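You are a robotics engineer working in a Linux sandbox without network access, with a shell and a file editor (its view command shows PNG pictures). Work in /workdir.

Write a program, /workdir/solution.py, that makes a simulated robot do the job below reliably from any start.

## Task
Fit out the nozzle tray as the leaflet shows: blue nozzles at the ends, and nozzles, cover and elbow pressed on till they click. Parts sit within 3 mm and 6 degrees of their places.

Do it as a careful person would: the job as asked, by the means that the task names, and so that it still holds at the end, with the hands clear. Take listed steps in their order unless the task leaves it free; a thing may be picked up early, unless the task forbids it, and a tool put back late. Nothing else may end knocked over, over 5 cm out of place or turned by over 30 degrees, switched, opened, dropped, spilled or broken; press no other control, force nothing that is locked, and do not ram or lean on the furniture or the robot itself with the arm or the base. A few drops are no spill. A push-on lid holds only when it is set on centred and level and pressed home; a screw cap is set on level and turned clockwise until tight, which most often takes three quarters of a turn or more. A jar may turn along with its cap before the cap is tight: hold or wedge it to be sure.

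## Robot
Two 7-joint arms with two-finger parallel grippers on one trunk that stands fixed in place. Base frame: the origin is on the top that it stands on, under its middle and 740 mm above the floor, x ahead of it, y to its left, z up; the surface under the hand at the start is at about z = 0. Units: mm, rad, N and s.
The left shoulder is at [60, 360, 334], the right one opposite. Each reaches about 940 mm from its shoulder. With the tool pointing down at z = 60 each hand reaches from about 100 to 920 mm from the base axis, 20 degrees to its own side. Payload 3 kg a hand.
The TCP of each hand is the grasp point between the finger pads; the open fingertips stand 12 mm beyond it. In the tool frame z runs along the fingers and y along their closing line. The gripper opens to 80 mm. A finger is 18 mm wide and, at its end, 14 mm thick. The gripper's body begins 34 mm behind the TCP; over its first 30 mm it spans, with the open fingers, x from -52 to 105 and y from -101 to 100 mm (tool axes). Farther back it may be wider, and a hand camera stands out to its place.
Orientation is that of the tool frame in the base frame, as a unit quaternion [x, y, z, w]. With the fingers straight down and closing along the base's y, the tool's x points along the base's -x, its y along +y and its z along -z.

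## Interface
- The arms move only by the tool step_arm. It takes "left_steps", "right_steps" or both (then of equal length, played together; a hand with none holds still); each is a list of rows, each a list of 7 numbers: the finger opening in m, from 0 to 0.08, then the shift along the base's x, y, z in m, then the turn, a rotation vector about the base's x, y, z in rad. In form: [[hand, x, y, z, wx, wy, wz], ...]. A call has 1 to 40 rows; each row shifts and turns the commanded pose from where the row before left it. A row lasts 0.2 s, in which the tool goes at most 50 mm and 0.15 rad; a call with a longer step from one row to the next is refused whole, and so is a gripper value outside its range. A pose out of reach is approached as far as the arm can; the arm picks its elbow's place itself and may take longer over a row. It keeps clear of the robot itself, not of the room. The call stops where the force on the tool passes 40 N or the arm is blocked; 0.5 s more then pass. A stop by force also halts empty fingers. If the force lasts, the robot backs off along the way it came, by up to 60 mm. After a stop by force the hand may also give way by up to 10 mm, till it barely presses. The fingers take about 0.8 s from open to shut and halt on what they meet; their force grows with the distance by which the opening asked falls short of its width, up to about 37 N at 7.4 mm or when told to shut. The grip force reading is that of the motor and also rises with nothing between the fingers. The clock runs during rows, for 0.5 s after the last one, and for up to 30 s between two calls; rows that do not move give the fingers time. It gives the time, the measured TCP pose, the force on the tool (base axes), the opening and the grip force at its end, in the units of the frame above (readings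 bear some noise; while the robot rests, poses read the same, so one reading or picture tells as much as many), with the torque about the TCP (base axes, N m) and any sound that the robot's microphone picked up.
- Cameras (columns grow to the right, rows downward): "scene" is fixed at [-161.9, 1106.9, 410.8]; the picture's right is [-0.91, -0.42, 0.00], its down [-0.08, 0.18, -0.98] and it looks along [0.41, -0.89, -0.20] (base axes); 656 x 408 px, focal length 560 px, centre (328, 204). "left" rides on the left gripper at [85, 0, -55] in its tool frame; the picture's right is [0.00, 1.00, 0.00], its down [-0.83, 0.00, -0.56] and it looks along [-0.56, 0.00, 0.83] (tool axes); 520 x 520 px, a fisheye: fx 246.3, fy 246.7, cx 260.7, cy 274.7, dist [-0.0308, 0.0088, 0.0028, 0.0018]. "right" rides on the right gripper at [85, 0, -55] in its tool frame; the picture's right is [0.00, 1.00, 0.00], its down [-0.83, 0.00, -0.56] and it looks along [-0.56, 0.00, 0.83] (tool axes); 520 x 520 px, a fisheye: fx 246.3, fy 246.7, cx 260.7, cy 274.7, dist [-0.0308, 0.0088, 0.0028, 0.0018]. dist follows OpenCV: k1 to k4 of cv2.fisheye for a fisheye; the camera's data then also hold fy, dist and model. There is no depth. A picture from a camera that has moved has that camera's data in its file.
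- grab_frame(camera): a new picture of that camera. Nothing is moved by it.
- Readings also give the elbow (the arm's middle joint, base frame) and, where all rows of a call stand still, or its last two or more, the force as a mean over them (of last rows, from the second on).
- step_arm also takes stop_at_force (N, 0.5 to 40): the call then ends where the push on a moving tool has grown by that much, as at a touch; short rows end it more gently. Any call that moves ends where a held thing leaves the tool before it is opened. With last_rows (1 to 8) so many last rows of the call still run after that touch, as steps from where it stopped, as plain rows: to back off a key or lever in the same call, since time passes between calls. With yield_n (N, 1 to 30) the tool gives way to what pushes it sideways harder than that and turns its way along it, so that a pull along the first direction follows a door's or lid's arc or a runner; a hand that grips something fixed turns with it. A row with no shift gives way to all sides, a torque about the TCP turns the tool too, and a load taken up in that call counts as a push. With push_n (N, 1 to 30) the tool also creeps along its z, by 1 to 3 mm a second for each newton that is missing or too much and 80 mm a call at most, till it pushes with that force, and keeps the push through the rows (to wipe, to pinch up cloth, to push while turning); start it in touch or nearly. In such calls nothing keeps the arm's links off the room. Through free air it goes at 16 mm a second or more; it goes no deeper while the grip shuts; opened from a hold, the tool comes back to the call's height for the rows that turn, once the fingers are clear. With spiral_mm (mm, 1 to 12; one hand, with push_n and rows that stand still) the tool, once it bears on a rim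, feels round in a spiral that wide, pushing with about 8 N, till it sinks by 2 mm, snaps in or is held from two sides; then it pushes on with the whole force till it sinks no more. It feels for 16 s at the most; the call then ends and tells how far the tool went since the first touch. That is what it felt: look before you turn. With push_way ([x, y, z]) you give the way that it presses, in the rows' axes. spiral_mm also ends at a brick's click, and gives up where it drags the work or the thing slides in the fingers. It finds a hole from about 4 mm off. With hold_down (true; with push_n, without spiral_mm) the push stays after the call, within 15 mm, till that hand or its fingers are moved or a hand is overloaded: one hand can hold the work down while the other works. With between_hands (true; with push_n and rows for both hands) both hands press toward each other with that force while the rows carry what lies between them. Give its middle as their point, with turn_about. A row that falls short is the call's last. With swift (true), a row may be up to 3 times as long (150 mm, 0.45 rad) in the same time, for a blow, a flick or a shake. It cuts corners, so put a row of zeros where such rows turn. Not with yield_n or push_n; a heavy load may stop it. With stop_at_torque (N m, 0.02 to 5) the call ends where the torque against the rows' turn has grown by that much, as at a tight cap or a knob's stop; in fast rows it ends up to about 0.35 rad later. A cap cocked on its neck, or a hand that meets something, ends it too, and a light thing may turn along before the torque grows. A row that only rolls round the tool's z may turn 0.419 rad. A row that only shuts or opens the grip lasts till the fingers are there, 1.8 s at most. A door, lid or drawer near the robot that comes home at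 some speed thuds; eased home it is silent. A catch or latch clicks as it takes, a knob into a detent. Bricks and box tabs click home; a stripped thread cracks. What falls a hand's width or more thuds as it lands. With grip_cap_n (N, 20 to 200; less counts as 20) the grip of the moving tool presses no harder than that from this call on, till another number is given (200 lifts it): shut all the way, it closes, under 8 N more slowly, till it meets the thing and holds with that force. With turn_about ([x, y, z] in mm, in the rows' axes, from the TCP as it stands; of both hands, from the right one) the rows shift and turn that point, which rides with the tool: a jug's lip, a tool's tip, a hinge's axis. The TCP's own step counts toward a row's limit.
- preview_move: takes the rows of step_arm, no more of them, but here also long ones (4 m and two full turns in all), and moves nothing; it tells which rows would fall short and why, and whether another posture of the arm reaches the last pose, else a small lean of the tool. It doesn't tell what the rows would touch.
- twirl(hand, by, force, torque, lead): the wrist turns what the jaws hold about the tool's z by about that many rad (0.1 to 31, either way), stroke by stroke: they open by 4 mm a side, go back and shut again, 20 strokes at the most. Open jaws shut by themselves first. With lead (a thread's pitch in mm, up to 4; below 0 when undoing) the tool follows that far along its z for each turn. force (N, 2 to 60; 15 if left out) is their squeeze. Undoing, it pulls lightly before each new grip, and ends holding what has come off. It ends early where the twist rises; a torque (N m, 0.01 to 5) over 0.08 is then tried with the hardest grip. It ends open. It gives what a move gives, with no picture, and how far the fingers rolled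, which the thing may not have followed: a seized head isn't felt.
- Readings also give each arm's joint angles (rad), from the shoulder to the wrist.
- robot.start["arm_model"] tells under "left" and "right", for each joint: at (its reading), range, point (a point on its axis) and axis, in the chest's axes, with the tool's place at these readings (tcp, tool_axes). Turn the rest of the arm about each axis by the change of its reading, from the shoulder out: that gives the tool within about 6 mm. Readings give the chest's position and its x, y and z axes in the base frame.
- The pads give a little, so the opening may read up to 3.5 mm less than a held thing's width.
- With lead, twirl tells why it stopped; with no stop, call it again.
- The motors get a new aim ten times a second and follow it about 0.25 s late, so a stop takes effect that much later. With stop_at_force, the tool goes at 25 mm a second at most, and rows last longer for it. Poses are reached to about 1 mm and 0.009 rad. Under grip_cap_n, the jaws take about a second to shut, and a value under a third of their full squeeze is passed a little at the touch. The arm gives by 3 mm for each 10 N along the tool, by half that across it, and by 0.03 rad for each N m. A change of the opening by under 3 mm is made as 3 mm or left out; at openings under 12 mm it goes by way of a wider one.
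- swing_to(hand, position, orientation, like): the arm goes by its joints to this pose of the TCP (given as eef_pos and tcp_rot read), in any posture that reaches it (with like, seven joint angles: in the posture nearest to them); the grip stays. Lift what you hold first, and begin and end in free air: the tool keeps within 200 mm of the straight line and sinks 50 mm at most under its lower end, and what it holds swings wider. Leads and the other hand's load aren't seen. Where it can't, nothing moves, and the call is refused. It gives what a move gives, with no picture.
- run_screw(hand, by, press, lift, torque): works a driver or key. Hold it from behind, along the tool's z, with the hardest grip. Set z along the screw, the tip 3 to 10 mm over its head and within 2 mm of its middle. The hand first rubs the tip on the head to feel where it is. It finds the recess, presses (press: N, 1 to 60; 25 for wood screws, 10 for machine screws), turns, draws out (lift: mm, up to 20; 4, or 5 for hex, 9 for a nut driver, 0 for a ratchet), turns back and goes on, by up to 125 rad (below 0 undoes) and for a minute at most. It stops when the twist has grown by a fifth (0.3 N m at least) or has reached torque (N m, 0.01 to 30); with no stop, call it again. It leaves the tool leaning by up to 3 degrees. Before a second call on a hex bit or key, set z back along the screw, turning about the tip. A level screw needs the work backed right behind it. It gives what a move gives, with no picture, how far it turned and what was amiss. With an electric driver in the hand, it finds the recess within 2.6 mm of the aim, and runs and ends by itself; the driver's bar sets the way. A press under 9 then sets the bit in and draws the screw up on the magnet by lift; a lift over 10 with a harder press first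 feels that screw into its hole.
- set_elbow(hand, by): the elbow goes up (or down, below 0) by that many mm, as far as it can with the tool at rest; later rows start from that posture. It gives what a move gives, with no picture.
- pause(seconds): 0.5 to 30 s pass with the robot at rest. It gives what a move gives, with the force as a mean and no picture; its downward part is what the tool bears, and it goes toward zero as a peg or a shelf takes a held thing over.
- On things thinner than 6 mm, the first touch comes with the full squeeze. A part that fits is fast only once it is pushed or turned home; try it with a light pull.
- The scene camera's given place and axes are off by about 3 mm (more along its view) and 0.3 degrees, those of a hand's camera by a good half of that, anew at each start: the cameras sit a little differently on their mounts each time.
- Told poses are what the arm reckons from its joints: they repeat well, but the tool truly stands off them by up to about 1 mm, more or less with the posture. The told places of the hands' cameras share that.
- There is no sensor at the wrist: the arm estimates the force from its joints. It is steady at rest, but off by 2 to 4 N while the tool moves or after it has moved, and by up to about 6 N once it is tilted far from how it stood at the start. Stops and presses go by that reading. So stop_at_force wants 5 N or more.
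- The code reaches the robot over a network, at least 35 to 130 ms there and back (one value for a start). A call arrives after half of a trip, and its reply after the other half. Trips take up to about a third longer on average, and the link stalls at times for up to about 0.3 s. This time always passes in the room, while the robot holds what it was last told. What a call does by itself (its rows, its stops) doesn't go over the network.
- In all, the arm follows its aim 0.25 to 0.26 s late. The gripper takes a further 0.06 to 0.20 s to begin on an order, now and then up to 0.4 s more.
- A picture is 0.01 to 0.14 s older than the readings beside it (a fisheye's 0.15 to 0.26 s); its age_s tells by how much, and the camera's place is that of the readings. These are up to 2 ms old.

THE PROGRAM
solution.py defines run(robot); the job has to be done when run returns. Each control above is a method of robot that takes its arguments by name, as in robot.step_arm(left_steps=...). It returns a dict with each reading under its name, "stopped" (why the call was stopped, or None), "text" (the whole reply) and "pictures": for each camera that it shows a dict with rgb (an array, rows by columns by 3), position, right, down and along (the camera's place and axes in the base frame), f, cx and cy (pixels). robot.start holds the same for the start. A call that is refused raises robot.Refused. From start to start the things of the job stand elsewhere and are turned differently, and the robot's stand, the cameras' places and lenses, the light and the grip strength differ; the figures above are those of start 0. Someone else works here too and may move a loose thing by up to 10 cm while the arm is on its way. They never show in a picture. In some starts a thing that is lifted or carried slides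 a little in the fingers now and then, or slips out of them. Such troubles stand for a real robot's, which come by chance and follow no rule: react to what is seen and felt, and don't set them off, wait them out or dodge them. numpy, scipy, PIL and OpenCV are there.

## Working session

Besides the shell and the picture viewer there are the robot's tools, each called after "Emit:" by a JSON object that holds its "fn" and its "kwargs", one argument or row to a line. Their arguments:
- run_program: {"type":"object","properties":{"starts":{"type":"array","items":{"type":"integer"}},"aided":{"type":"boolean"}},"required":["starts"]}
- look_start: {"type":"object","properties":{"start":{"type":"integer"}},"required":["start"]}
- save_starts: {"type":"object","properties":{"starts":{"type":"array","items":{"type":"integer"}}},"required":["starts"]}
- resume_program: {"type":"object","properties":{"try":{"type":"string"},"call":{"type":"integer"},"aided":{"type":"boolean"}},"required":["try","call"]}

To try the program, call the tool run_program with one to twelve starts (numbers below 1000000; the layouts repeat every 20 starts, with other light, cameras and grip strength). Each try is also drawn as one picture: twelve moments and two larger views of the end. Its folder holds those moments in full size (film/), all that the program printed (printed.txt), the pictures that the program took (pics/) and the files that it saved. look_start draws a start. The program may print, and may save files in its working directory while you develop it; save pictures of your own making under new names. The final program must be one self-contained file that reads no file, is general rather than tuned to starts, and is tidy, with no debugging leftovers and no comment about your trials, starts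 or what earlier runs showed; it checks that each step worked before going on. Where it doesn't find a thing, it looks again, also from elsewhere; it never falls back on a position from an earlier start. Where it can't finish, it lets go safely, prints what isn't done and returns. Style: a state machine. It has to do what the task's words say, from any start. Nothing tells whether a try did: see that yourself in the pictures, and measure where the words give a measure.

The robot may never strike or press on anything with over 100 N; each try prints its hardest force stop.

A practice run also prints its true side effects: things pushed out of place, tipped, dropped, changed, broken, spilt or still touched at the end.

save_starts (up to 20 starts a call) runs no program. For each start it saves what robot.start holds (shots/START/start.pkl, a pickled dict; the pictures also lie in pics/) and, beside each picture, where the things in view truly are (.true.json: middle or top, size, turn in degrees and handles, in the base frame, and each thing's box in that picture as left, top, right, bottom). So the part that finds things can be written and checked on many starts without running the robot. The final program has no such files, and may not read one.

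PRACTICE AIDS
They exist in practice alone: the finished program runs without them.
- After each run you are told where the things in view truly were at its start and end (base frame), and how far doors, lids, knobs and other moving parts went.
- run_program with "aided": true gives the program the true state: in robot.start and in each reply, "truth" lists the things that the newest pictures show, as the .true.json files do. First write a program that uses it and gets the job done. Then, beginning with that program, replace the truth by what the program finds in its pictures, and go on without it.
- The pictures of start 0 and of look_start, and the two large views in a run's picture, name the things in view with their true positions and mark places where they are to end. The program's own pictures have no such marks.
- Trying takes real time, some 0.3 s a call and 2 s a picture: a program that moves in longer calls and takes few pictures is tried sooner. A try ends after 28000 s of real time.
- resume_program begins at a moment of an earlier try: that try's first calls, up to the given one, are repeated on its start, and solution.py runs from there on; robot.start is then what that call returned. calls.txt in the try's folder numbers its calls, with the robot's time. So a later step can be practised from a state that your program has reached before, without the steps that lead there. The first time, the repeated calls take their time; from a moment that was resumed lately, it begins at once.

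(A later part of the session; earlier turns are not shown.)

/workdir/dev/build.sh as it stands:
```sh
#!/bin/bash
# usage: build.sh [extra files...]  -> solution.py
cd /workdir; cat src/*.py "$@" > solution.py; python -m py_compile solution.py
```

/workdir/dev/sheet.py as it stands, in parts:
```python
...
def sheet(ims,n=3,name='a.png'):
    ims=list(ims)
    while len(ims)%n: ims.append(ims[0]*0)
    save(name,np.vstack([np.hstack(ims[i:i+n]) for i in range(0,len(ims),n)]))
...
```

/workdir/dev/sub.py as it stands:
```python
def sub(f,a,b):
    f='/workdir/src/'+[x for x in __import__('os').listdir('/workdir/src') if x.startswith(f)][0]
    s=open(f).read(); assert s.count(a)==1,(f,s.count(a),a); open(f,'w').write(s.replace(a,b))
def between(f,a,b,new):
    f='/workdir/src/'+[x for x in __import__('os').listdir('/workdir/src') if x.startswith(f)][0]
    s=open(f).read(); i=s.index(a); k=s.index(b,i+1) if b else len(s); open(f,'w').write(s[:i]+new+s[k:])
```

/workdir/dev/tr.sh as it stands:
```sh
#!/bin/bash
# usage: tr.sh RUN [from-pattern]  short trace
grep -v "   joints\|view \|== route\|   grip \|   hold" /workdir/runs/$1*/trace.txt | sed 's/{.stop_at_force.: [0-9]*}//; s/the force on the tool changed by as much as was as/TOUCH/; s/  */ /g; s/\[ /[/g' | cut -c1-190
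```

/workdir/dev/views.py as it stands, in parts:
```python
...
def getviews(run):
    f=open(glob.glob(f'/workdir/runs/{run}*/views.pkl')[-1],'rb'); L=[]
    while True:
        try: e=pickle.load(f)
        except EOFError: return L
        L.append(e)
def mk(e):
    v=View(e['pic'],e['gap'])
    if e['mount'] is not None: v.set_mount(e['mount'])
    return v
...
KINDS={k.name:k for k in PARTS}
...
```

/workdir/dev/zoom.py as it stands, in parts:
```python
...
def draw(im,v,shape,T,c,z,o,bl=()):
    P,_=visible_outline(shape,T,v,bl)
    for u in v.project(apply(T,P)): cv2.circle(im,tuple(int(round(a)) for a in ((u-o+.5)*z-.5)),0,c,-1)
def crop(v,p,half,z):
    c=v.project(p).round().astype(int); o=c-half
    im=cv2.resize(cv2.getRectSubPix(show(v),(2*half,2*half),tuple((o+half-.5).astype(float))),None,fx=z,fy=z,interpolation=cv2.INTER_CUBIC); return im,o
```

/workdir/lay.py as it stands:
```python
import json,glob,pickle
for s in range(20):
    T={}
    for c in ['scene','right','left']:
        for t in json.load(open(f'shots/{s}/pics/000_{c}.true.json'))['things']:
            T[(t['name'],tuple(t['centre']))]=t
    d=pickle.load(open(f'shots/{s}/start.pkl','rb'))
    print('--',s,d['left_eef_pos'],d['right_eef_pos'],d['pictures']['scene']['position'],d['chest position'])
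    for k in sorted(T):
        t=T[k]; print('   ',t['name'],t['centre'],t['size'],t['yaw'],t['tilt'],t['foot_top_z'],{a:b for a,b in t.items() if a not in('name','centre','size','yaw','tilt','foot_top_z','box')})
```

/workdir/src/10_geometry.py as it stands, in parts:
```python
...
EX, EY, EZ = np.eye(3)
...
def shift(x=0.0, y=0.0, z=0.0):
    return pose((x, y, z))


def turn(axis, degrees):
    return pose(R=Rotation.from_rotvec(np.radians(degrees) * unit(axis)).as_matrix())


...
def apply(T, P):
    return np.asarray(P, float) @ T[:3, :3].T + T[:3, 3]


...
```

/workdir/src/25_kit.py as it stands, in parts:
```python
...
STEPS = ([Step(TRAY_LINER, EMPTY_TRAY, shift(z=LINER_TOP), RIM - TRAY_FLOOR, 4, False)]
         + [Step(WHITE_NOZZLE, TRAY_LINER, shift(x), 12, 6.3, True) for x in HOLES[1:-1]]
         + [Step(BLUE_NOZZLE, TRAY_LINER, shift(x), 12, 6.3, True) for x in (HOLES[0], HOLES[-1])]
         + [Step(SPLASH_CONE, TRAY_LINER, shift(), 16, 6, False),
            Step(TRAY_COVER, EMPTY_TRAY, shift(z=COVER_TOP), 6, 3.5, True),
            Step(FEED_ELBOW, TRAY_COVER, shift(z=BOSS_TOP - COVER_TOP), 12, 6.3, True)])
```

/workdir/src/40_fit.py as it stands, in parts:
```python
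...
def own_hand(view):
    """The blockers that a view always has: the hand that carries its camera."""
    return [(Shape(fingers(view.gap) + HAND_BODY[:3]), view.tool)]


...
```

```bash
cd /workdir/dev && PYTHONPATH=/workdir/dev python /tmp/ed.py; cd ..; dev/build.sh dev/trace.py; ls runs/*/log.pkl /tmp/scene*.pkl; cat dev/sheet.py | head -30; python lay.py | cut -c1-110 | head -60
```

```text
/tmp/scene21.pkl
/tmp/scene27.pkl
/tmp/scene36.pkl
runs/013_start21/log.pkl
runs/013_start27/log.pkl
runs/014_start22/log.pkl
runs/014_start23/log.pkl
runs/014_start28/log.pkl
runs/014_start29/log.pkl
runs/014_start33/log.pkl
runs/014_start36/log.pkl
import sys; sys.path.insert(0,'/workdir/dev')
from lib import *
def show(v): return (255*np.clip(v.rgb*.8,0,1)**.8).astype(np.uint8)
def sheet(ims,n=3,name='a.png'):
    ims=list(ims)
    while len(ims)%n: ims.append(ims[0]*0)
    save(name,np.vstack([np.hstack(ims[i:i+n]) for i in range(0,len(ims),n)]))
def getlog(s):
    f=sorted(glob.glob(f'/workdir/runs/*_start{s}/log.pkl'))[-1]; log=pickle.load(open(f,'rb')); M={}
    for e in log:
        if e['side'] not in M or M[e['side']] is None: M[e['side']]=calibrate_mount(View(e['pic'],e['gap']))
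    for e in log:
        e['view']=View(e['pic'],e['gap']); e['view'].set_mount(M[e['side']] if M[e['side']] is not None else MOUNT)
    return log
if __name__=='__main__':
    log=getlog(int(sys.argv[1])); ims=[]
    for i in map(int,sys.argv[2:]):
        im=show(log[i]['view']); cv2.putText(im,f"{i} {log[i]['label']}",(5,15),0,.5,(255,255,0),1); ims.append(im)
    sheet(ims)
-- 0 [570.3, 290.7, 332.5] [475.8, -218.5, 372.9] [-161.9 1106.9  410.8] [0.1, -0.1, 334.1]
    blue drip nozzle [371.0, 178.0, 20.0] [16.0, 16.0, 30.0] 35.0 90 [12.0, 28.0] {}
    blue drip nozzle [385.0, -7.0, 20.0] [16.0, 16.0, 30.0] 105.0 90 [12.0, 28.0] {}
    feed elbow [331.0, -387.0, 20.0] [38.0, 18.0, 36.0] -18.0 90 [10.0, 30.0] {}
    nozzle tray [250.0, -110.0, 35.0] [300.0, 62.0, 46.0] -90.0 0 [12.0, 58.0] {}
    splash cone [332.0, -154.0, 23.0] [28.0, 28.0, 22.0] 41.0 0 [12.0, 34.0] {}
    tray cover [440.0, -300.0, 25.0] [300.0, 62.0, 25.0] -90.0 0 [12.0, 37.0] {}
    tray kit board [335.0, -110.0, 16.0] [760.0, 320.0, 32.0] -90.0 0 [0.0, 32.0] {}
    tray leaflet [624.0, -110.0, 133.0] [420.0, 193.0, 265.0] -91.0 0 [0.0, 265.0] {}
    tray liner [440.0, 80.0, 30.0] [292.0, 54.0, 20.0] -90.0 0 [20.0, 40.0] {}
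    white drip nozzle [312.0, 99.0, 20.0] [16.0, 16.0, 30.0] -26.0 90 [12.0, 28.0] {}
    white drip nozzle [340.0, 68.0, 28.0] [16.0, 16.0, 30.0] -90.0 0 [13.0, 43.0] {}
    white drip nozzle [351.0, 245.0, 20.0] [16.0, 16.0, 30.0] 82.0 90 [12.0, 28.0] {}
    white drip nozzle [360.0, -76.0, 20.0] [16.0, 16.0, 30.0] 59.0 90 [12.0, 28.0] {}
-- 1 [575.0, 262.6, 291.0] [522.5, -200.6, 293.7] [ -75.4 1038.3  636.1] [0.0, 0.0, 333.8]
    blue drip nozzle [366.0, 34.0, 20.0] [16.0, 16.0, 30.0] -17.0 90 [9.0, 31.0] {}
    blue drip nozzle [378.0, 186.0, 20.0] [16.0, 16.0, 30.0] 62.0 90 [11.0, 29.0] {}
    feed elbow [371.0, -398.0, 20.0] [38.0, 18.0, 36.0] 97.0 90 [10.0, 30.0] {}
    nozzle tray [250.0, -110.0, 35.0] [300.0, 62.0, 46.0] -90.0 0 [12.0, 58.0] {}
    splash cone [509.0, -21.0, 14.0] [28.0, 28.0, 22.0] 89.0 89 [-4.0, 31.0] {}
    tray cover [440.0, -300.0, 25.0] [300.0, 62.0, 25.0] -90.0 0 [12.0, 37.0] {}
    tray kit board [335.0, -110.0, 16.0] [760.0, 320.0, 32.0] -90.0 0 [0.0, 32.0] {}
    tray leaflet [620.0, -110.0, 133.0] [420.0, 193.0, 265.0] -90.0 0 [0.0, 265.0] {}
    tray liner [440.0, 80.0, 30.0] [292.0, 54.0, 20.0] -90.0 0 [20.0, 40.0] {}
    white drip nozzle [311.0, 107.0, 20.0] [16.0, 16.0, 30.0] 161.0 90 [10.0, 29.0] {}
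    white drip nozzle [340.0, 68.0, 28.0] [16.0, 16.0, 30.0] -90.0 0 [13.0, 43.0] {}
    white drip nozzle [355.0, 237.0, 20.0] [16.0, 16.0, 30.0] -169.0 90 [10.0, 29.0] {}
    white drip nozzle [388.0, -19.0, 20.0] [16.0, 16.0, 30.0] 44.0 90 [10.0, 30.0] {}
-- 2 [582.7, 176.1, 283.2] [537.1, -193.3, 332.7] [101.3 680.8 499.2] [-0.0, -0.1, 333.9]
    blue drip nozzle [340.0, 156.0, 28.0] [16.0, 16.0, 30.0] -90.0 0 [13.0, 43.0] {}
    blue drip nozzle [375.0, -34.0, 20.0] [16.0, 16.0, 30.0] 82.0 90 [12.0, 28.0] {}
    feed elbow [335.0, -350.0, 31.0] [38.0, 18.0, 36.0] -90.0 0 [13.0, 49.0] {}
    nozzle tray [250.0, -110.0, 35.0] [300.0, 62.0, 46.0] -90.0 0 [12.0, 58.0] {}
    splash cone [328.0, -245.0, 23.0] [28.0, 28.0, 22.0] 41.0 0 [12.0, 34.0] {}
    tray cover [440.0, -300.0, 25.0] [300.0, 62.0, 25.0] -90.0 0 [12.0, 37.0] {}
    tray kit board [335.0, -110.0, 16.0] [760.0, 320.0, 32.0] -90.0 0 [0.0, 32.0] {}
    tray leaflet [618.0, -85.0, 133.0] [420.0, 193.0, 265.0] -91.0 0 [0.0, 265.0] {}
    tray liner [440.0, 80.0, 30.0] [292.0, 54.0, 20.0] -90.0 0 [20.0, 40.0] {}
    white drip nozzle [310.0, 205.0, 20.0] [16.0, 16.0, 30.0] -130.0 90 [12.0, 28.0] {}
    white drip nozzle [338.0, -94.0, 20.0] [16.0, 16.0, 30.0] -26.0 90 [12.0, 28.0] {}
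    white drip nozzle [340.0, 112.0, 28.0] [16.0, 16.0, 30.0] -90.0 0 [13.0, 43.0] {}
    white drip nozzle [379.0, 16.0, 20.0] [16.0, 16.0, 30.0] -117.0 90 [12.0, 28.0] {}
-- 3 [610.2, 284.9, 288.2] [621.7, -244.3, 315.6] [ 120.4 -969.7  378.7] [0.0, -0.1, 334.1]
    blue drip nozzle [340.0, 24.0, 28.0] [16.0, 16.0, 30.0] -90.0 0 [13.0, 43.0] {}
    blue drip nozzle [340.0, 156.0, 28.0] [16.0, 16.0, 30.0] -90.0 0 [13.0, 43.0] {}
    feed elbow [390.0, -420.0, 20.0] [38.0, 18.0, 36.0] -85.0 90 [10.0, 30.0] {}
    splash cone [330.0, -259.0, 23.0] [28.0, 28.0, 22.0] -105.0 0 [12.0, 34.0] {}
    tray cover [468.0, -248.0, 25.0] [300.0, 62.0, 25.0] -87.0 0 [12.0, 37.0] {}
    tray kit board [335.0, -110.0, 16.0] [760.0, 320.0, 32.0] -90.0 0 [0.0, 32.0] {}
    tray leaflet [623.0, -105.0, 133.0] [420.0, 193.0, 265.0] -89.0 0 [0.0, 265.0] {}
    tray liner [440.0, 80.0, 30.0] [292.0, 54.0, 20.0] -90.0 0 [20.0, 40.0] {}
    white drip nozzle [340.0, -20.0, 28.0] [16.0, 16.0, 30.0] -90.0 0 [13.0, 43.0] {}
    white drip nozzle [340.0, 112.0, 28.0] [16.0, 16.0, 30.0] -90.0 0 [13.0, 43.0] {}
    white drip nozzle [367.0, 69.0, 20.0] [16.0, 16.0, 30.0] 160.0 90 [10.0, 30.0] {}
    white drip nozzle [367.0, 232.0, 20.0] [16.0, 16.0, 30.0] -21.0 90 [9.0, 31.0] {}
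-- 4 [609.4, 216.0, 268.8] [605.9, -192.6, 283.6] [ 80.7 757.2 376.4] [-0.0, 0.1, 334.2]
    blue drip nozzle [340.0, 24.0, 28.0] [16.0, 16.0, 30.0] -90.0 0 [13.0, 43.0] {}
    blue drip nozzle [340.0, 156.0, 28.0] [16.0, 16.0, 30.0] -90.0 0 [13.0, 43.0] {}
    feed elbow [373.0, -333.0, 20.0] [38.0, 18.0, 36.0] -71.0 90 [10.0, 30.0] {}
    nozzle tray [250.0, -110.0, 35.0] [300.0, 62.0, 46.0] -90.0 0 [12.0, 58.0] {}
```

```bash
cd /workdir && cat > dev/only_ce.py <<'E'

STEPS[:]=STEPS[-2:]
E
dev/build.sh dev/trace.py dev/only_ce.py; python lay.py | grep "^--\|elbow\|cover" | cut -c1-90 | awk '{printf "%s", $0; if (NR%3==0) print ""}' | sed 's/  */ /g' | sed 's/\[38.0, 18.0, 36.0\]//; s/\[300.0, 62.0, 25.0\]//' | sed 's/^-- \([0-9]*\) [^f]*/\1 /' | cut -c1-170
```

```text
0 feed elbow [331.0, -387.0, 20.0]  -18.0 90 [10.0, 30.0] {} tray cover [440.0, -300.0, 25.0]  -90.0 0 [12.0, 37.0] {}
1 feed elbow [371.0, -398.0, 20.0]  97.0 90 [10.0, 30.0] {} tray cover [440.0, -300.0, 25.0]  -90.0 0 [12.0, 37.0] {}
2 feed elbow [335.0, -350.0, 31.0]  -90.0 0 [13.0, 49.0] {} tray cover [440.0, -300.0, 25.0]  -90.0 0 [12.0, 37.0] {}
3 feed elbow [390.0, -420.0, 20.0]  -85.0 90 [10.0, 30.0] {} tray cover [468.0, -248.0, 25.0]  -87.0 0 [12.0, 37.0] {}
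4 feed elbow [373.0, -333.0, 20.0]  -71.0 90 [10.0, 30.0] {} tray cover [442.0, -246.0, 25.0]  -94.0 0 [12.0, 37.0] {}
5 feed elbow [362.0, -434.0, 20.0]  -114.0 90 [10.0, 30.0] {} tray cover [440.0, -300.0, 25.0]  -90.0 0 [12.0, 37.0] {}
6 feed elbow [348.0, -272.0, 20.0]  68.0 90 [10.0, 30.0] {} tray cover [440.0, -200.0, 25.0]  -90.0 0 [12.0, 37.0] {}
7 feed elbow [326.0, -376.0, 20.0]  81.0 90 [10.0, 30.0] {} tray cover [464.0, -300.0, 25.0]  -94.0 0 [12.0, 37.0] {}
8 feed elbow [368.0, -325.0, 20.0]  -82.0 90 [10.0, 30.0] {} tray cover [440.0, -300.0, 25.0]  -90.0 0 [12.0, 37.0] {}
9 feed elbow [365.0, -262.0, 20.0]  -124.0 90 [10.0, 30.0] {} tray cover [440.0, -200.0, 25.0]  -90.0 0 [12.0, 37.0] {}
10 feed elbow [374.0, -339.0, 20.0]  -8.0 90 [10.0, 30.0] {} tray cover [440.0, -300.0, 25.0]  -90.0 0 [12.0, 37.0] {}
11 feed elbow [371.0, -404.0, 20.0]  52.0 90 [10.0, 30.0] {} tray cover [440.0, -300.0, 25.0]  -90.0 0 [12.0, 37.0] {}
12 feed elbow [337.0, -445.0, 20.0]  -121.0 90 [10.0, 30.0] {} tray cover [440.0, -300.0, 25.0]  -90.0 0 [12.0, 37.0] {}
13 feed elbow [355.0, -470.0, 20.0]  -158.0 90 [10.0, 30.0] {} tray cover [469.0, -339.0, 25.0]  93.0 0 [12.0, 37.0] {}
14 feed elbow [368.0, -310.0, 20.0]  -116.0 90 [10.0, 30.0] {} tray cover [440.0, -200.0, 25.0]  -90.0 0 [12.0, 37.0] {}
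15 feed elbow [335.0, -350.0, 31.0]  -90.0 0 [13.0, 49.0] {} tray cover [440.0, -300.0, 25.0]  -90.0 0 [12.0, 37.0] {}
16 feed elbow [348.0, -489.0, 20.0]  142.0 90 [10.0, 30.0] {} tray cover [440.0, -400.0, 25.0]  -90.0 0 [12.0, 37.0] {}
17 feed elbow [322.0, -405.0, 20.0]  169.0 90 [10.0, 30.0] {} tray cover [440.0, -300.0, 25.0]  -90.0 0 [12.0, 37.0] {}
18 feed elbow [336.0, -373.0, 20.0]  25.0 90 [10.0, 30.0] {} tray cover [417.0, -243.0, 25.0]  91.0 0 [12.0, 37.0] {}
19 feed elbow [384.0, -352.0, 20.0]  -85.0 90 [10.0, 30.0] {} tray cover [440.0, -300.0, 25.0]  -90.0 0 [12.0, 37.0] {}
```

Emit:
{"fn": "run_program", "kwargs": {
  "starts": [22,23],
  "aided": true
}}

```text
start 22: the program ran to its end; ended at 271 s after 159 calls; force stops 2, the hardest at 53 N; side effects: none; picture: runs/031_start22/film.png
truly, at the start (base frame, mm): tray liner middle [440.0, 80.0, 30.0], turned -90.0 degrees; splash cone middle [328.0, -245.0, 23.0], turned 41.0 degrees; white drip nozzle middle [310.0, 205.0, 20.0], turned -131.0 degrees; white drip nozzle middle [340.0, 112.0, 28.0], turned -90.0 degrees; blue drip nozzle middle [340.0, 156.0, 28.0], turned -90.0 degrees; white drip nozzle middle [379.0, 16.0, 20.0], turned -117.0 degrees; white drip nozzle middle [338.0, -94.0, 20.0], turned -26.0 degrees; blue drip nozzle middle [375.0, -34.0, 20.0], turned 82.0 degrees; tray cover middle [440.0, -300.0, 25.0], turned -90.0 degrees; feed elbow middle [335.0, -350.0, 31.0], turned -90.0 degrees; tray leaflet middle [618.0, -85.0, 133.0], turned -91.0 degrees; tray kit board middle [335.0, -110.0, 16.0], turned -90.0 degrees
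truly, at the end (base frame, mm): tray liner middle [440.0, 80.0, 30.0], turned -90.0 degrees; splash cone middle [328.0, -245.0, 23.0], turned 41.0 degrees; white drip nozzle middle [309.0, 206.0, 20.0], turned 139.0 degrees; white drip nozzle middle [340.0, 112.0, 28.0], turned -90.0 degrees; blue drip nozzle middle [340.0, 156.0, 28.0], turned -90.0 degrees; white drip nozzle middle [378.0, 17.0, 20.0], turned 153.0 degrees; white drip nozzle middle [337.0, -95.0, 20.0], turned -116.0 degrees; blue drip nozzle middle [373.0, -33.0, 20.0], turned 172.0 degrees; tray cover middle [251.0, -110.0, 65.0], turned -90.0 degrees; feed elbow middle [250.0, -120.0, 83.0], turned -92.0 degrees
cover: it has landed 5 mm above its seat
elbow: it has landed 11 mm above its seat
elbow: it does not sit in its seat
elbow: it has landed 7 mm above its seat
elbow: it has landed 12 mm above its seat
The tray is fitted out.

start 23: the program ran to its end; ended at 561 s after 234 calls; force stops 0; side effects: none; picture: runs/031_start23/film.png
truly, at the start (base frame, mm): tray liner middle [440.0, 80.0, 30.0], turned -90.0 degrees; splash cone middle [330.0, -259.0, 23.0], turned -105.0 degrees; white drip nozzle middle [367.0, 232.0, 20.0], turned -21.0 degrees; white drip nozzle middle [340.0, 112.0, 28.0], turned -90.0 degrees; blue drip nozzle middle [340.0, 156.0, 28.0], turned -90.0 degrees; white drip nozzle middle [367.0, 69.0, 20.0], turned 160.0 degrees; white drip nozzle middle [340.0, -20.0, 28.0], turned -90.0 degrees; blue drip nozzle middle [340.0, 24.0, 28.0], turned -90.0 degrees; tray cover middle [468.0, -248.0, 25.0], turned -87.0 degrees; feed elbow middle [390.0, -420.0, 20.0], turned -85.0 degrees; tray leaflet middle [623.0, -105.0, 133.0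], turned -89.0 degrees; tray kit board middle [335.0, -110.0, 16.0], turned -90.0 degrees
truly, at the end (base frame, mm): tray liner middle [440.0, 80.0, 30.0], turned -90.0 degrees; splash cone middle [330.0, -259.0, 23.0], turned -105.0 degrees; white drip nozzle middle [367.0, 232.0, 20.0], turned -21.0 degrees; white drip nozzle middle [340.0, 112.0, 28.0], turned -90.0 degrees; blue drip nozzle middle [340.0, 156.0, 28.0], turned -90.0 degrees; white drip nozzle middle [367.0, 69.0, 20.0], turned 160.0 degrees; white drip nozzle middle [340.0, -20.0, 28.0], turned -90.0 degrees; blue drip nozzle middle [340.0, 24.0, 28.0], turned -90.0 degrees; tray cover middle [250.0, -110.0, 65.0], turned 90.0 degrees; feed elbow middle [253.0, -124.0, 78.0], turned -103.0 degrees
elbow: it does not sit in its seat
elbow: it is not where it was seen
elbow: it is not where it was seen
elbow: it is not where it was seen
elbow: it is not where it was seen
Not done: elbow
```

```bash
cd /workdir && sed -i 's/grep -v "   joints/grep -v "   slide .* gap [0-9.]* *$\\|   joints/' dev/tr.sh; dev/tr.sh 031_start22 | cut -c1-170 | grep -v "push \|^== choose\|^== recover"
```

```text
== survey [cover] t=0.0 call=0
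 fit find_kit None sup 0.68 at [249.1 -110.8 0. ] d [0.1 -1.3 0. ]
 part [438.3 -302.5 17.8] up=True sc=0.88 grip right cost 0.8 w24 o36 at [438.3 -302.5 38. ] yaw -0 lean 0 room 3.8 cpu 0.1
== inspect [cover] t=16.1 call=10
 part [439.2 -302. 17.2] up=True sc=0.88 grip right cost 0.9 w24 o36 at [439.2 -302. 37.4] yaw -0 lean 0 room 3.9 cpu 1.3
== approach [cover] t=42.5 call=13
 fit approach cover sup 0.93 at [439.1 -301.6 21.4] d [-0.1 0.4 0. ] ERR [-0.9 -1.6 -1.1] tilt 0.4/0 yaw 90.0/-90.0
== pick [cover] t=45.4 call=15
 feel right at [439.3 -301.7 37.4] goal [439. -301.6 37.4] F [1.6, 0.9, 1.6] gap 36.1 
== present [cover] t=52.1 call=19
 fit find_in_hand cover sup 0.81 at [284.4 -111. 106. ] d [0.1 -0.1 -0. ] ERR [-0.5 -1. -0.5] tilt 0.5/0 yaw 89.9/-90.0
 fit find_in_hand cover sup 0.78 at [282.8 -110.8 106.2] d [0.4 0.2 -0.9] ERR [-2.3 -0.8 -0.3] tilt 1.2/0 yaw 89.9/-90.0
 fit find_base nozzle tray sup 0.79 at [249.7 -110.8 -0.7] d [-0.4 -0. -0.7] ERR [-0.3 -0.8 -0.7] tilt 0.1/0 yaw -90.1/-90.0
 fit find_in_hand cover sup 0.78 at [248.1 -110.9 76. ] d [-1.8 -0. 0.1] ERR [-3. -0.9 -0.5] tilt 1.5/0 yaw 89.9/-90.0
 fit find_in_hand cover sup 0.78 at [248. -110.9 76. ] d [-0.4 0. 0.1] ERR [-3. -0.9 -0.5] tilt 1.5/0 yaw 89.9/-90.0
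 fit find_base nozzle tray sup 0.78 at [250.1 -110.3 -0.1] d [0.4 -0.5 -0.1] ERR [0.1 -0.3 -0.1] tilt 0.0/0 yaw -90.1/-90.0
== slip_in [cover] t=57.2 call=23
== insert [cover] t=62.3 call=24
 feel right at [251.4 -109.6 82.8] goal [252.5 -110.3 76.9] F [1.1, -7.2, 4.9] gap 23.2 TOUCH 
 !! Trouble it has landed 5 mm above its seat
== present [cover] t=66.2 call=28
 fit find_in_hand cover sup 0.76 at [285.8 -110.1 106.5] d [0.7 0.2 0.5] ERR [-2.3 -1.1 0. ] tilt 2.8/1 yaw 91.3/-89.0
 fit find_in_hand cover sup 0.75 at [285.8 -110.1 106.6] d [0.1 0.2 -0.4] ERR [-2.3 -1.1 0.1] tilt 2.8/1 yaw 91.3/-89.0
 fit find_base nozzle tray sup 0.84 at [249.3 -110.6 -0.5] d [0.2 -0.3 -0.5] ERR [-0.7 -0.6 -0.5] tilt 0.1/0 yaw -90.1/-90.0
 fit find_in_hand cover sup 0.76 at [247.9 -110.3 75.2] d [-0.1 0.1 -0.1] ERR [-3.1 -0.3 -0.3] tilt 0.2/2 yaw 90.2/-90.0
 fit find_in_hand cover sup 0.75 at [247.9 -110.3 75.2] d [-0.1 0.1 -0.1] ERR [-3.1 -0.3 -0.3] tilt 0.3/2 yaw 90.2/-90.0
 fit find_base nozzle tray sup 0.88 at [249.3 -110.1 -0.3] d [0. 0.4 -0.3] ERR [-0.7 -0.2 -0.3] tilt 0.0/0 yaw -90.1/-90.0
== slip_in [cover] t=69.8 call=32
== insert [cover] t=74.8 call=33
 feel right at [250.8 -110. 78.9] goal [252. -110.4 76.1] F [0.4, -3.4, 1.3] gap 23.2 TOUCH 
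== press [cover] t=81.5 call=39
 feel right at [249.1 -109.5 89.7] goal [249.3 -110.2 85.7] F [0.7, 0.9, 0.6] gap 0.0 TOUCH 
== check [cover] t=89.0 call=45
 fit check cover sup 0.80 at [248.7 -110.3 62. ] d [-0.6 -0.2 0.3] ERR [-1.4 -1.3 -0.5] tilt 1.7/0 yaw 90.0/-90.0
 part [334.5 -348.1 35.5] up=True sc=0.73 grip left cost 0.5 w18 o30 at [334.7 -342.1 46.9] yaw -92 lean 0 room 5.9 cpu 0.0
== inspect [elbow] t=90.0 call=47
 part [334.4 -345.6 34.4] up=True sc=0.80 grip left cost 0.4 w18 o30 at [334.2 -339.7 45.8] yaw -90 lean 0 room 5.6 cpu 0.9
== approach [elbow] t=103.6 call=50
 fit approach elbow sup 0.63 at [334.3 -337.7 23.4] d [0. 0. -0.4] ERR [-0.7 2.3 -1.6] tilt 0.7/0 yaw -90.0/-90.0
== pick [elbow] t=108.1 call=52
 feel left at [333.9 -337.8 45.4] goal [334.1 -338.1 45.4] F [0.1, -2.0, -0.6] gap 29.9 
== present [elbow] t=115.0 call=56
 fit find_in_hand elbow sup 0.36 at [248.8 -144.6 100.4] d [-0.2 -0. 0.1] ERR [-1.1 2.4 -1.6] tilt 0.1/1 yaw -89.0/-89.0
 fit find_in_hand elbow sup 0.47 at [249.1 -148.1 100.8] d [0.2 -2.3 -1.5] ERR [-0.9 -1.4 -1.7] tilt 3.3/1 yaw -89.8/-89.0
 fit find_base cover sup 0.80 at [249.1 -109.1 61.3] d [0.4 0.2 -0.7] ERR [-0.9 -0.1 -1.2] tilt 0.0/0 yaw -89.8/-90.0
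 fit find_in_hand elbow sup 0.36 at [249.9 -109.4 96.4] d [0.4 -0. 0. ] ERR [-0.2 1.6 -0.6] tilt 0.3/1 yaw -90.3/-90.0
 fit find_in_hand elbow sup 0.43 at [249.8 -112. 97.1] d [0.3 -2.4 -1.4] ERR [-0.2 -1.3 -0.6] tilt 3.8/1 yaw -89.8/-90.0
 fit find_base cover sup 0.83 at [249.7 -109.3 61.4] d [-0.4 -0.2 -0.6] ERR [-0.3 -0.3 -1.1] tilt 0.1/0 yaw -89.9/-90.0
== insert [elbow] t=119.0 call=60
 feel left at [249.8 -109.6 108.8] goal [249.6 -109.5 97.3] F [-0.7, -1.5, 0.2] gap 16.8 TOUCH 
 !! Trouble it has landed 11 mm above its seat
== present [elbow] t=124.1 call=63
 fit find_in_hand elbow sup 0.35 at [249.7 -143.4 100.3] d [0.3 -0. 0.1] ERR [-0.3 2.6 -0.7] tilt 0.1/0 yaw -90.0/-89.0
 fit find_in_hand elbow sup 0.50 at [249.4 -146.7 100.9] d [-0. -2.1 -1.4] ERR [-0.7 -0.9 -0.6] tilt 2.6/0 yaw -90.4/-89.0
 fit find_base cover sup 0.81 at [249.7 -108.9 61.1] d [-0. -0.5 -0.9] ERR [-0.3 1.1 -1.4] tilt 0.1/0 yaw -89.9/-90.0
 fit find_in_hand elbow sup 0.49 at [249.1 -108.5 95.8] d [-0. 0.1 -0.2] ERR [-0.6 -1.5 -1.2] tilt 0.2/2 yaw -87.9/-89.0
 fit find_in_hand elbow sup 0.65 at [249.1 -110.8 92.7] d [0. 0.5 0.2] ERR [-0.5 -3.3 -3.5] tilt 4.6/2 yaw -87.9/-89.0
 fit find_base cover sup 0.75 at [249.5 -108.9 61.3] d [-0.1 -0. -0.7] ERR [-0.5 1.1 -1.2] tilt 0.1/0 yaw -89.9/-90.0
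== insert [elbow] t=126.8 call=67
 feel left at [250. -105. 109.7] goal [249.7 -104.5 100. ] F [-1.0, -2.3, 0.5] gap 16.8 TOUCH 
== press [elbow] t=141.6 call=79
 feel left at [249.3 -109.2 109.7] goal [249.5 -108.8 109.3] F [-0.9, -2.7, -0.3] gap 0.0 
== check [elbow] t=149.3 call=85
 fit check elbow sup 0.07 at [251.8 -109.7 76.2] d [0.3 0.2 -0.2] ERR [-93.1 41.3 61.2] tilt 0.2/90 yaw -89.9/107.0
 !! Trouble it does not sit in its seat
 part [249.6 -114.9 86.8] up=True sc=0.80 grip left cost 0.4 w18 o30 at [334.1 -338.1 45.4] yaw -90 lean 0 room 8.4 cpu 0.0
== search [elbow] t=153.2 call=89
 part [341.5 -165.3 21.1] up=False sc=0.79 grip right cost 2.4 w12 o24 at [364.3 -166. 28.3] yaw -166 lean 0 room 3.9 cpu 0.5
== inspect [elbow] t=156.5 call=91
 part [341.5 -167. 19.5] up=False sc=0.75 grip right cost 3.0 w12 o24 at [364.4 -167. 25.1] yaw -165 lean 0 room 3.1 cpu 2.8
== approach [elbow] t=170.2 call=94
 fit approach elbow sup 0.64 at [351.4 -170.8 19.3] d [0.1 0.3 -0.3] ERR [-2.3 -2. -1.4] tilt 92.6/90 yaw 106.9/107.0
== pick [elbow] t=176.0 call=96
 feel right at [362.9 -167.6 24.8] goal [362.4 -167.5 24.8] F [2.0, 0.3, 1.6] gap 24.2 
== hand_over [elbow] t=183.0 call=100
 swing left [-0.3 -0.6 -0.4 2.7 -0.2 1. -0.5] -> [-1.3 1. 1.9 2.6 -0.7 0.5 1. ] err [0.4 0.5 0.6]
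 fit hand_over elbow sup 0.71 at [411.8 -49.9 137.2] d [1.3 -0.8 -0.9] ERR [0.6 -1.4 -2.4] tilt 42.3/43 yaw 2.7/2.0
 feel left at [411.2 -34.7 153.9] goal [411.3 -35.1 153.5] F [-1.4, -1.0, 0.6] gap 34.3 
 swing right [0.4 -0.4 0.3 2.6 0.1 0.9 -1. ] -> [0.6 -0.4 0. 2.6 0. 0.9 -0.9] err [-0.2 -0.2 0.5]
 swing left [-0.8 0.3 1.7 2.3 -0.3 0.9 1.2] -> [0.7 -0. 0.2 2.3 0. 0.9 0.9] err [0.1 0.4 0.3]
== present [elbow] t=217.3 call=116
 fit find_in_hand elbow sup 0.46 at [250. -144.4 98.9] d [-0. -0.1 0.4] ERR [-0.8 -1.4 -3.1] tilt 0.1/1 yaw -89.0/-89.0
 fit find_in_hand elbow sup 0.59 at [250. -146.7 97.9] d [-0. -0.5 -0.6] ERR [-0.6 -3.6 -3.9] tilt 1.3/1 yaw -88.0/-89.0
 fit find_base cover sup 0.82 at [249.7 -108.9 61.2] d [0.2 0. -0.8] ERR [-0.3 1.1 -1.3] tilt 0.0/0 yaw -90.1/-90.0
 fit find_in_hand elbow sup 0.48 at [250.1 -109. 95.8] d [0. -0. 0.1] ERR [-0.9 -1. -3.2] tilt 0.1/1 yaw -89.9/-90.0
 fit find_in_hand elbow sup 0.64 at [250. -111.3 94.6] d [-0. -1.3 -1.1] ERR [-1. -3.2 -4.3] tilt 0.8/1 yaw -89.9/-90.0
 fit find_base cover sup 0.82 at [249.5 -109. 61. ] d [-0.2 -1.1 -1. ] ERR [-0.5 1. -1.5] tilt 0.1/0 yaw -89.9/-90.0
== insert [elbow] t=222.3 call=120
 feel left at [250.2 -107. 108.1] goal [249.6 -106.8 98.3] F [-1.2, -0.7, -0.1] gap 16.8 TOUCH 
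 !! Trouble it has landed 7 mm above its seat
== present [elbow] t=235.3 call=131
 fit find_in_hand elbow sup 0.27 at [249.5 -143.6 98.7] d [-0.1 -0. 0.2] ERR [-0.2 -4.5 -4.3] tilt 0.2/12 yaw -82.6/-87.0
 fit find_in_hand elbow sup 0.68 at [249.8 -138.9 103.1] d [0.1 0.9 0.6] ERR [-0.2 -0.4 -1. ] tilt 6.0/12 yaw -83.7/-87.0
 fit find_base cover sup 0.78 at [249.4 -108.8 61. ] d [-0. -0.8 -1. ] ERR [-0.6 0.2 -1.5] tilt 0.1/0 yaw -89.9/-90.0
 fit find_in_hand elbow sup 0.64 at [249.5 -108.9 96.1] d [0. 0. -0.] ERR [-0.5 -0.9 0.1] tilt 0.2/6 yaw -89.8/-93.0
 fit find_in_hand elbow sup 0.66 at [249.6 -108.3 96.5] d [0.1 0.6 0.4] ERR [-0.4 -0.3 0.4] tilt 0.5/6 yaw -89.8/-93.0
 fit find_base cover sup 0.73 at [249.8 -108.6 61.4] d [0.4 0.2 -0.6] ERR [-0.2 0.4 -1.1] tilt 0.1/0 yaw -89.9/-90.0
== insert [elbow] t=238.4 call=135
 feel left at [250.5 -107.9 106.9] goal [250.1 -107.6 94.3] F [-1.0, -2.7, 1.0] gap 16.8 TOUCH 
 !! Trouble it has landed 12 mm above its seat
== present [elbow] t=243.0 call=138
 fit find_in_hand elbow sup 0.66 at [245.9 -142.7 102.5] d [-0. 0. 0.] ERR [0.1 -0.5 -0.6] tilt 0.5/6 yaw -89.1/-93.0
 fit find_in_hand elbow sup 0.69 at [246.1 -141.3 103.6] d [0.2 1.4 1.1] ERR [0.5 0.9 0.2] tilt 1.1/6 yaw -87.6/-93.0
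 fit find_base cover sup 0.83 at [249.6 -109. 61.4] d [-0.2 -0.4 -0.6] ERR [-1.4 0. -1.1] tilt 0.0/0 yaw -89.9/-90.0
 fit find_in_hand elbow sup 0.57 at [249.8 -109.1 96.5] d [0. 0. 0.1] ERR [-0.4 -0.8 0.3] tilt 0.1/6 yaw -91.1/-94.0
 fit find_in_hand elbow sup 0.53 at [250.1 -107.1 97.7] d [0.2 1.4 1.3] ERR [-0.6 1.5 0.2] tilt 5.5/6 yaw -93.9/-94.0
 fit find_base cover sup 0.70 at [249.4 -108.9 61.3] d [-0.2 0.1 -0.7] ERR [-1.6 0.1 -1.2] tilt 0.1/0 yaw -89.9/-90.0
== insert [elbow] t=245.8 call=142
 feel left at [249.6 -111.2 96.4] goal [249.3 -110.8 93.7] F [-1.0, 0.7, 5.7] gap 16.8 
== press [elbow] t=256.3 call=149
 feel left at [249.6 -109.4 113.3] goal [249.4 -108.8 109.3] F [-2.1, -2.2, 0.6] gap 0.0 TOUCH 
== check [elbow] t=265.1 call=156
 fit check elbow sup 0.72 at [249.7 -109.4 75.4] d [0.3 -0.6 -0.9] ERR [-0.5 0.5 -1.6] tilt 0.2/0 yaw -91.4/-92.0
== finish [] t=266.1 call=158
END 271.3 []
```

```bash
cd /workdir && cat dev/views.py dev/zoom.py; grep "view " runs/031_start22/trace.txt | cut -c1-70 | tr '\n' ';' | sed 's/  */ /g'
```

```text
from sheet import *
def getviews(run):
    f=open(glob.glob(f'/workdir/runs/{run}*/views.pkl')[-1],'rb'); L=[]
    while True:
        try: e=pickle.load(f)
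        except EOFError: return L
        L.append(e)
def mk(e):
    v=View(e['pic'],e['gap'])
    if e['mount'] is not None: v.set_mount(e['mount'])
    return v
def rect(v,T,w,h,s,gam=.5):
    a,b=np.meshgrid((np.arange(int(w*s))-w*s/2)/s,-(np.arange(int(h*s))-h*s/2)/s)
    P=apply(T,np.stack([a,b,0*a],-1)); return (255*np.clip(v.sample(v.project(P))*.8,0,1)**gam).astype(np.uint8)
KINDS={k.name:k for k in PARTS}
def overlay(e,v=None):
    v=v or mk(e); im=cv2.resize(show(v),None,fx=2,fy=2,interpolation=cv2.INTER_CUBIC)
    def dr(shape,T,c):
        P,_=visible_outline(shape,T,v)
        for u in v.project(apply(T,P)): cv2.circle(im,tuple(int(round(2*a+.5)) for a in u),0,c,-1)
    for n,T,_ in e['loose'] or []: dr(KINDS[n].shape,T,(0,255,0))
    if e['hold'] is not None: dr(KINDS[e['part'][0]].shape,v.tool@e['hold'],(255,0,255))
    return im
if __name__=='__main__':
    L=getviews(sys.argv[1]); ims=[]
    for i in map(int,sys.argv[2:]):
        im=show(mk(L[i])); cv2.putText(im,f"{i} {L[i]['side']} {L[i]['label']}",(5,15),0,.5,(255,255,0),1); ims.append(im[:440])
    sheet(ims,min(3,len(ims)))
from views import *
def draw(im,v,shape,T,c,z,o,bl=()):
    P,_=visible_outline(shape,T,v,bl)
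    for u in v.project(apply(T,P)): cv2.circle(im,tuple(int(round(a)) for a in ((u-o+.5)*z-.5)),0,c,-1)
def crop(v,p,half,z):
    c=v.project(p).round().astype(int); o=c-half
    im=cv2.resize(cv2.getRectSubPix(show(v),(2*half,2*half),tuple((o+half-.5).astype(float))),None,fx=z,fy=z,interpolation=cv2.INTER_CUBIC); return im,o
 view 0 left __init__ tool [581.2 167.2 341.5] aimerr ; view 1 right __init__ tool [ 510.4 -247.3 373.4] aimerr ; view 2 right survey tool [ 369.8 -189.8 229.6] aimerr [-0.1 0.2 -; view 3 right survey tool [ 369.6 -420.2 229.7] aimerr [-0.3 -0.2 -; view 4 left survey tool [370.6 40.7 229.6] aimerr [ 0.5 0.5 -0.3]; view 5 left survey tool [370.7 270.6 229.2] aimerr [ 0.5 0.4 -0.5]; view 6 right inspect tool [ 498.5 -302.8 104.9] aimerr [ 0.1 -0.2 ; view 7 right approach tool [ 439.5 -301.8 78.8] aimerr [ 0.2 0.3; view 8 right present tool [ 284.7 -110.9 122.2] aimerr [ 0.3 -0.2 ; view 9 right present tool [ 250.1 -110.8 92. ] aimerr [ 0.2 -0. ; view 10 right present tool [ 287.6 -110.2 122. ] aimerr [ 0. -0. ; view 11 right present tool [ 250.6 -110.5 90.7] aimerr [-0.9 0.3; view 12 right check tool [ 249.4 -110.5 121.7] aimerr [ 0.1 -0.2 ; view 13 left inspect tool [ 274.7 -345.7 104.3] aimerr [ 0.2 0.1 ; view 14 left approach tool [ 334.8 -339.3 87.5] aimerr [ 0.4 0.3; view 15 left present tool [ 249. -144.9 122.3] aimerr [0.3 0.6 0.; view 16 left present tool [ 249.7 -109.6 118.3] aimerr [ 0.3 -0.4 ; view 17 left present tool [ 249.5 -143.6 122.1] aimerr [0. 0.6 0.; view 18 left present tool [ 249. -104.5 117.1] aimerr [-0.6 0.2 ; view 19 left check tool [ 248.9 -108.6 136.1] aimerr [-0.4 0.2 -0; view 20 left look_over tool [380.6 -0.2 189.5] aimerr [ 0.4 -0.3 -; view 21 right inspect tool [ 299.4 -121.8 104.3] aimerr [-0.4 -0. ; view 22 right approach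 tool [ 364.7 -167.7 66.4] aimerr [ 0.3 -0.; view 23 left hand_over tool [411.1 -8.6 178.7] aimerr [0.2 0.3 0.1; view 24 left present tool [ 250.1 -144.3 121.1] aimerr [ 0.3 -0.3 ; view 25 left present tool [ 250.2 -108.8 117.9] aimerr [ 0.3 -0.1 ; view 26 left present tool [ 249.8 -141.5 121.9] aimerr [ 0.4 0.3 ; view 27 left present tool [ 249.5 -109.5 115.2] aimerr [ 0.3 -0.1 ; view 28 left present tool [ 246.1 -143.3 121.6] aimerr [ 0.3 0.4 ; view 29 left present tool [ 249.8 -109.7 115.4] aimerr [ 0. -0.2 ; view 30 left check tool [ 249. -109.5 136.4] aimerr [-0.3 -0.4 0;
```

```bash
cd /workdir/dev && cat > z1.py <<'E'
from zoom import *
# usage: z1.py RUN half zoom views...   part overlay (held or at part.T)
L=getviews(sys.argv[1]); half,z=int(sys.argv[2]),int(sys.argv[3]); top=[];bot=[]
for i in map(int,sys.argv[4:]):
    e=L[i]; v=mk(e); k=KINDS[e['part'][0]]; T=v.tool@e['hold'] if e['hold'] is not None and e['label']!='hand_over' else e['part'][1]
    if e['label']=='hand_over': T=v.tool@shift(z=32+k.top[0])@turn(EY,180)
    im,o=crop(v,apply(T,k.points.mean(0)),half,z); top.append(im.copy()); draw(im,v,k.shape,T,(255,0,255),z,o,own_hand(v)); bot.append(im)
sheet(top+bot,len(top))
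E
python z1.py 031_start22 55 4 14 16 22 25; ls -la ../v/a.png
```

```text
-rw-r--r-- 1 agent agent 1450527 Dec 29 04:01 ../v/a.png
```

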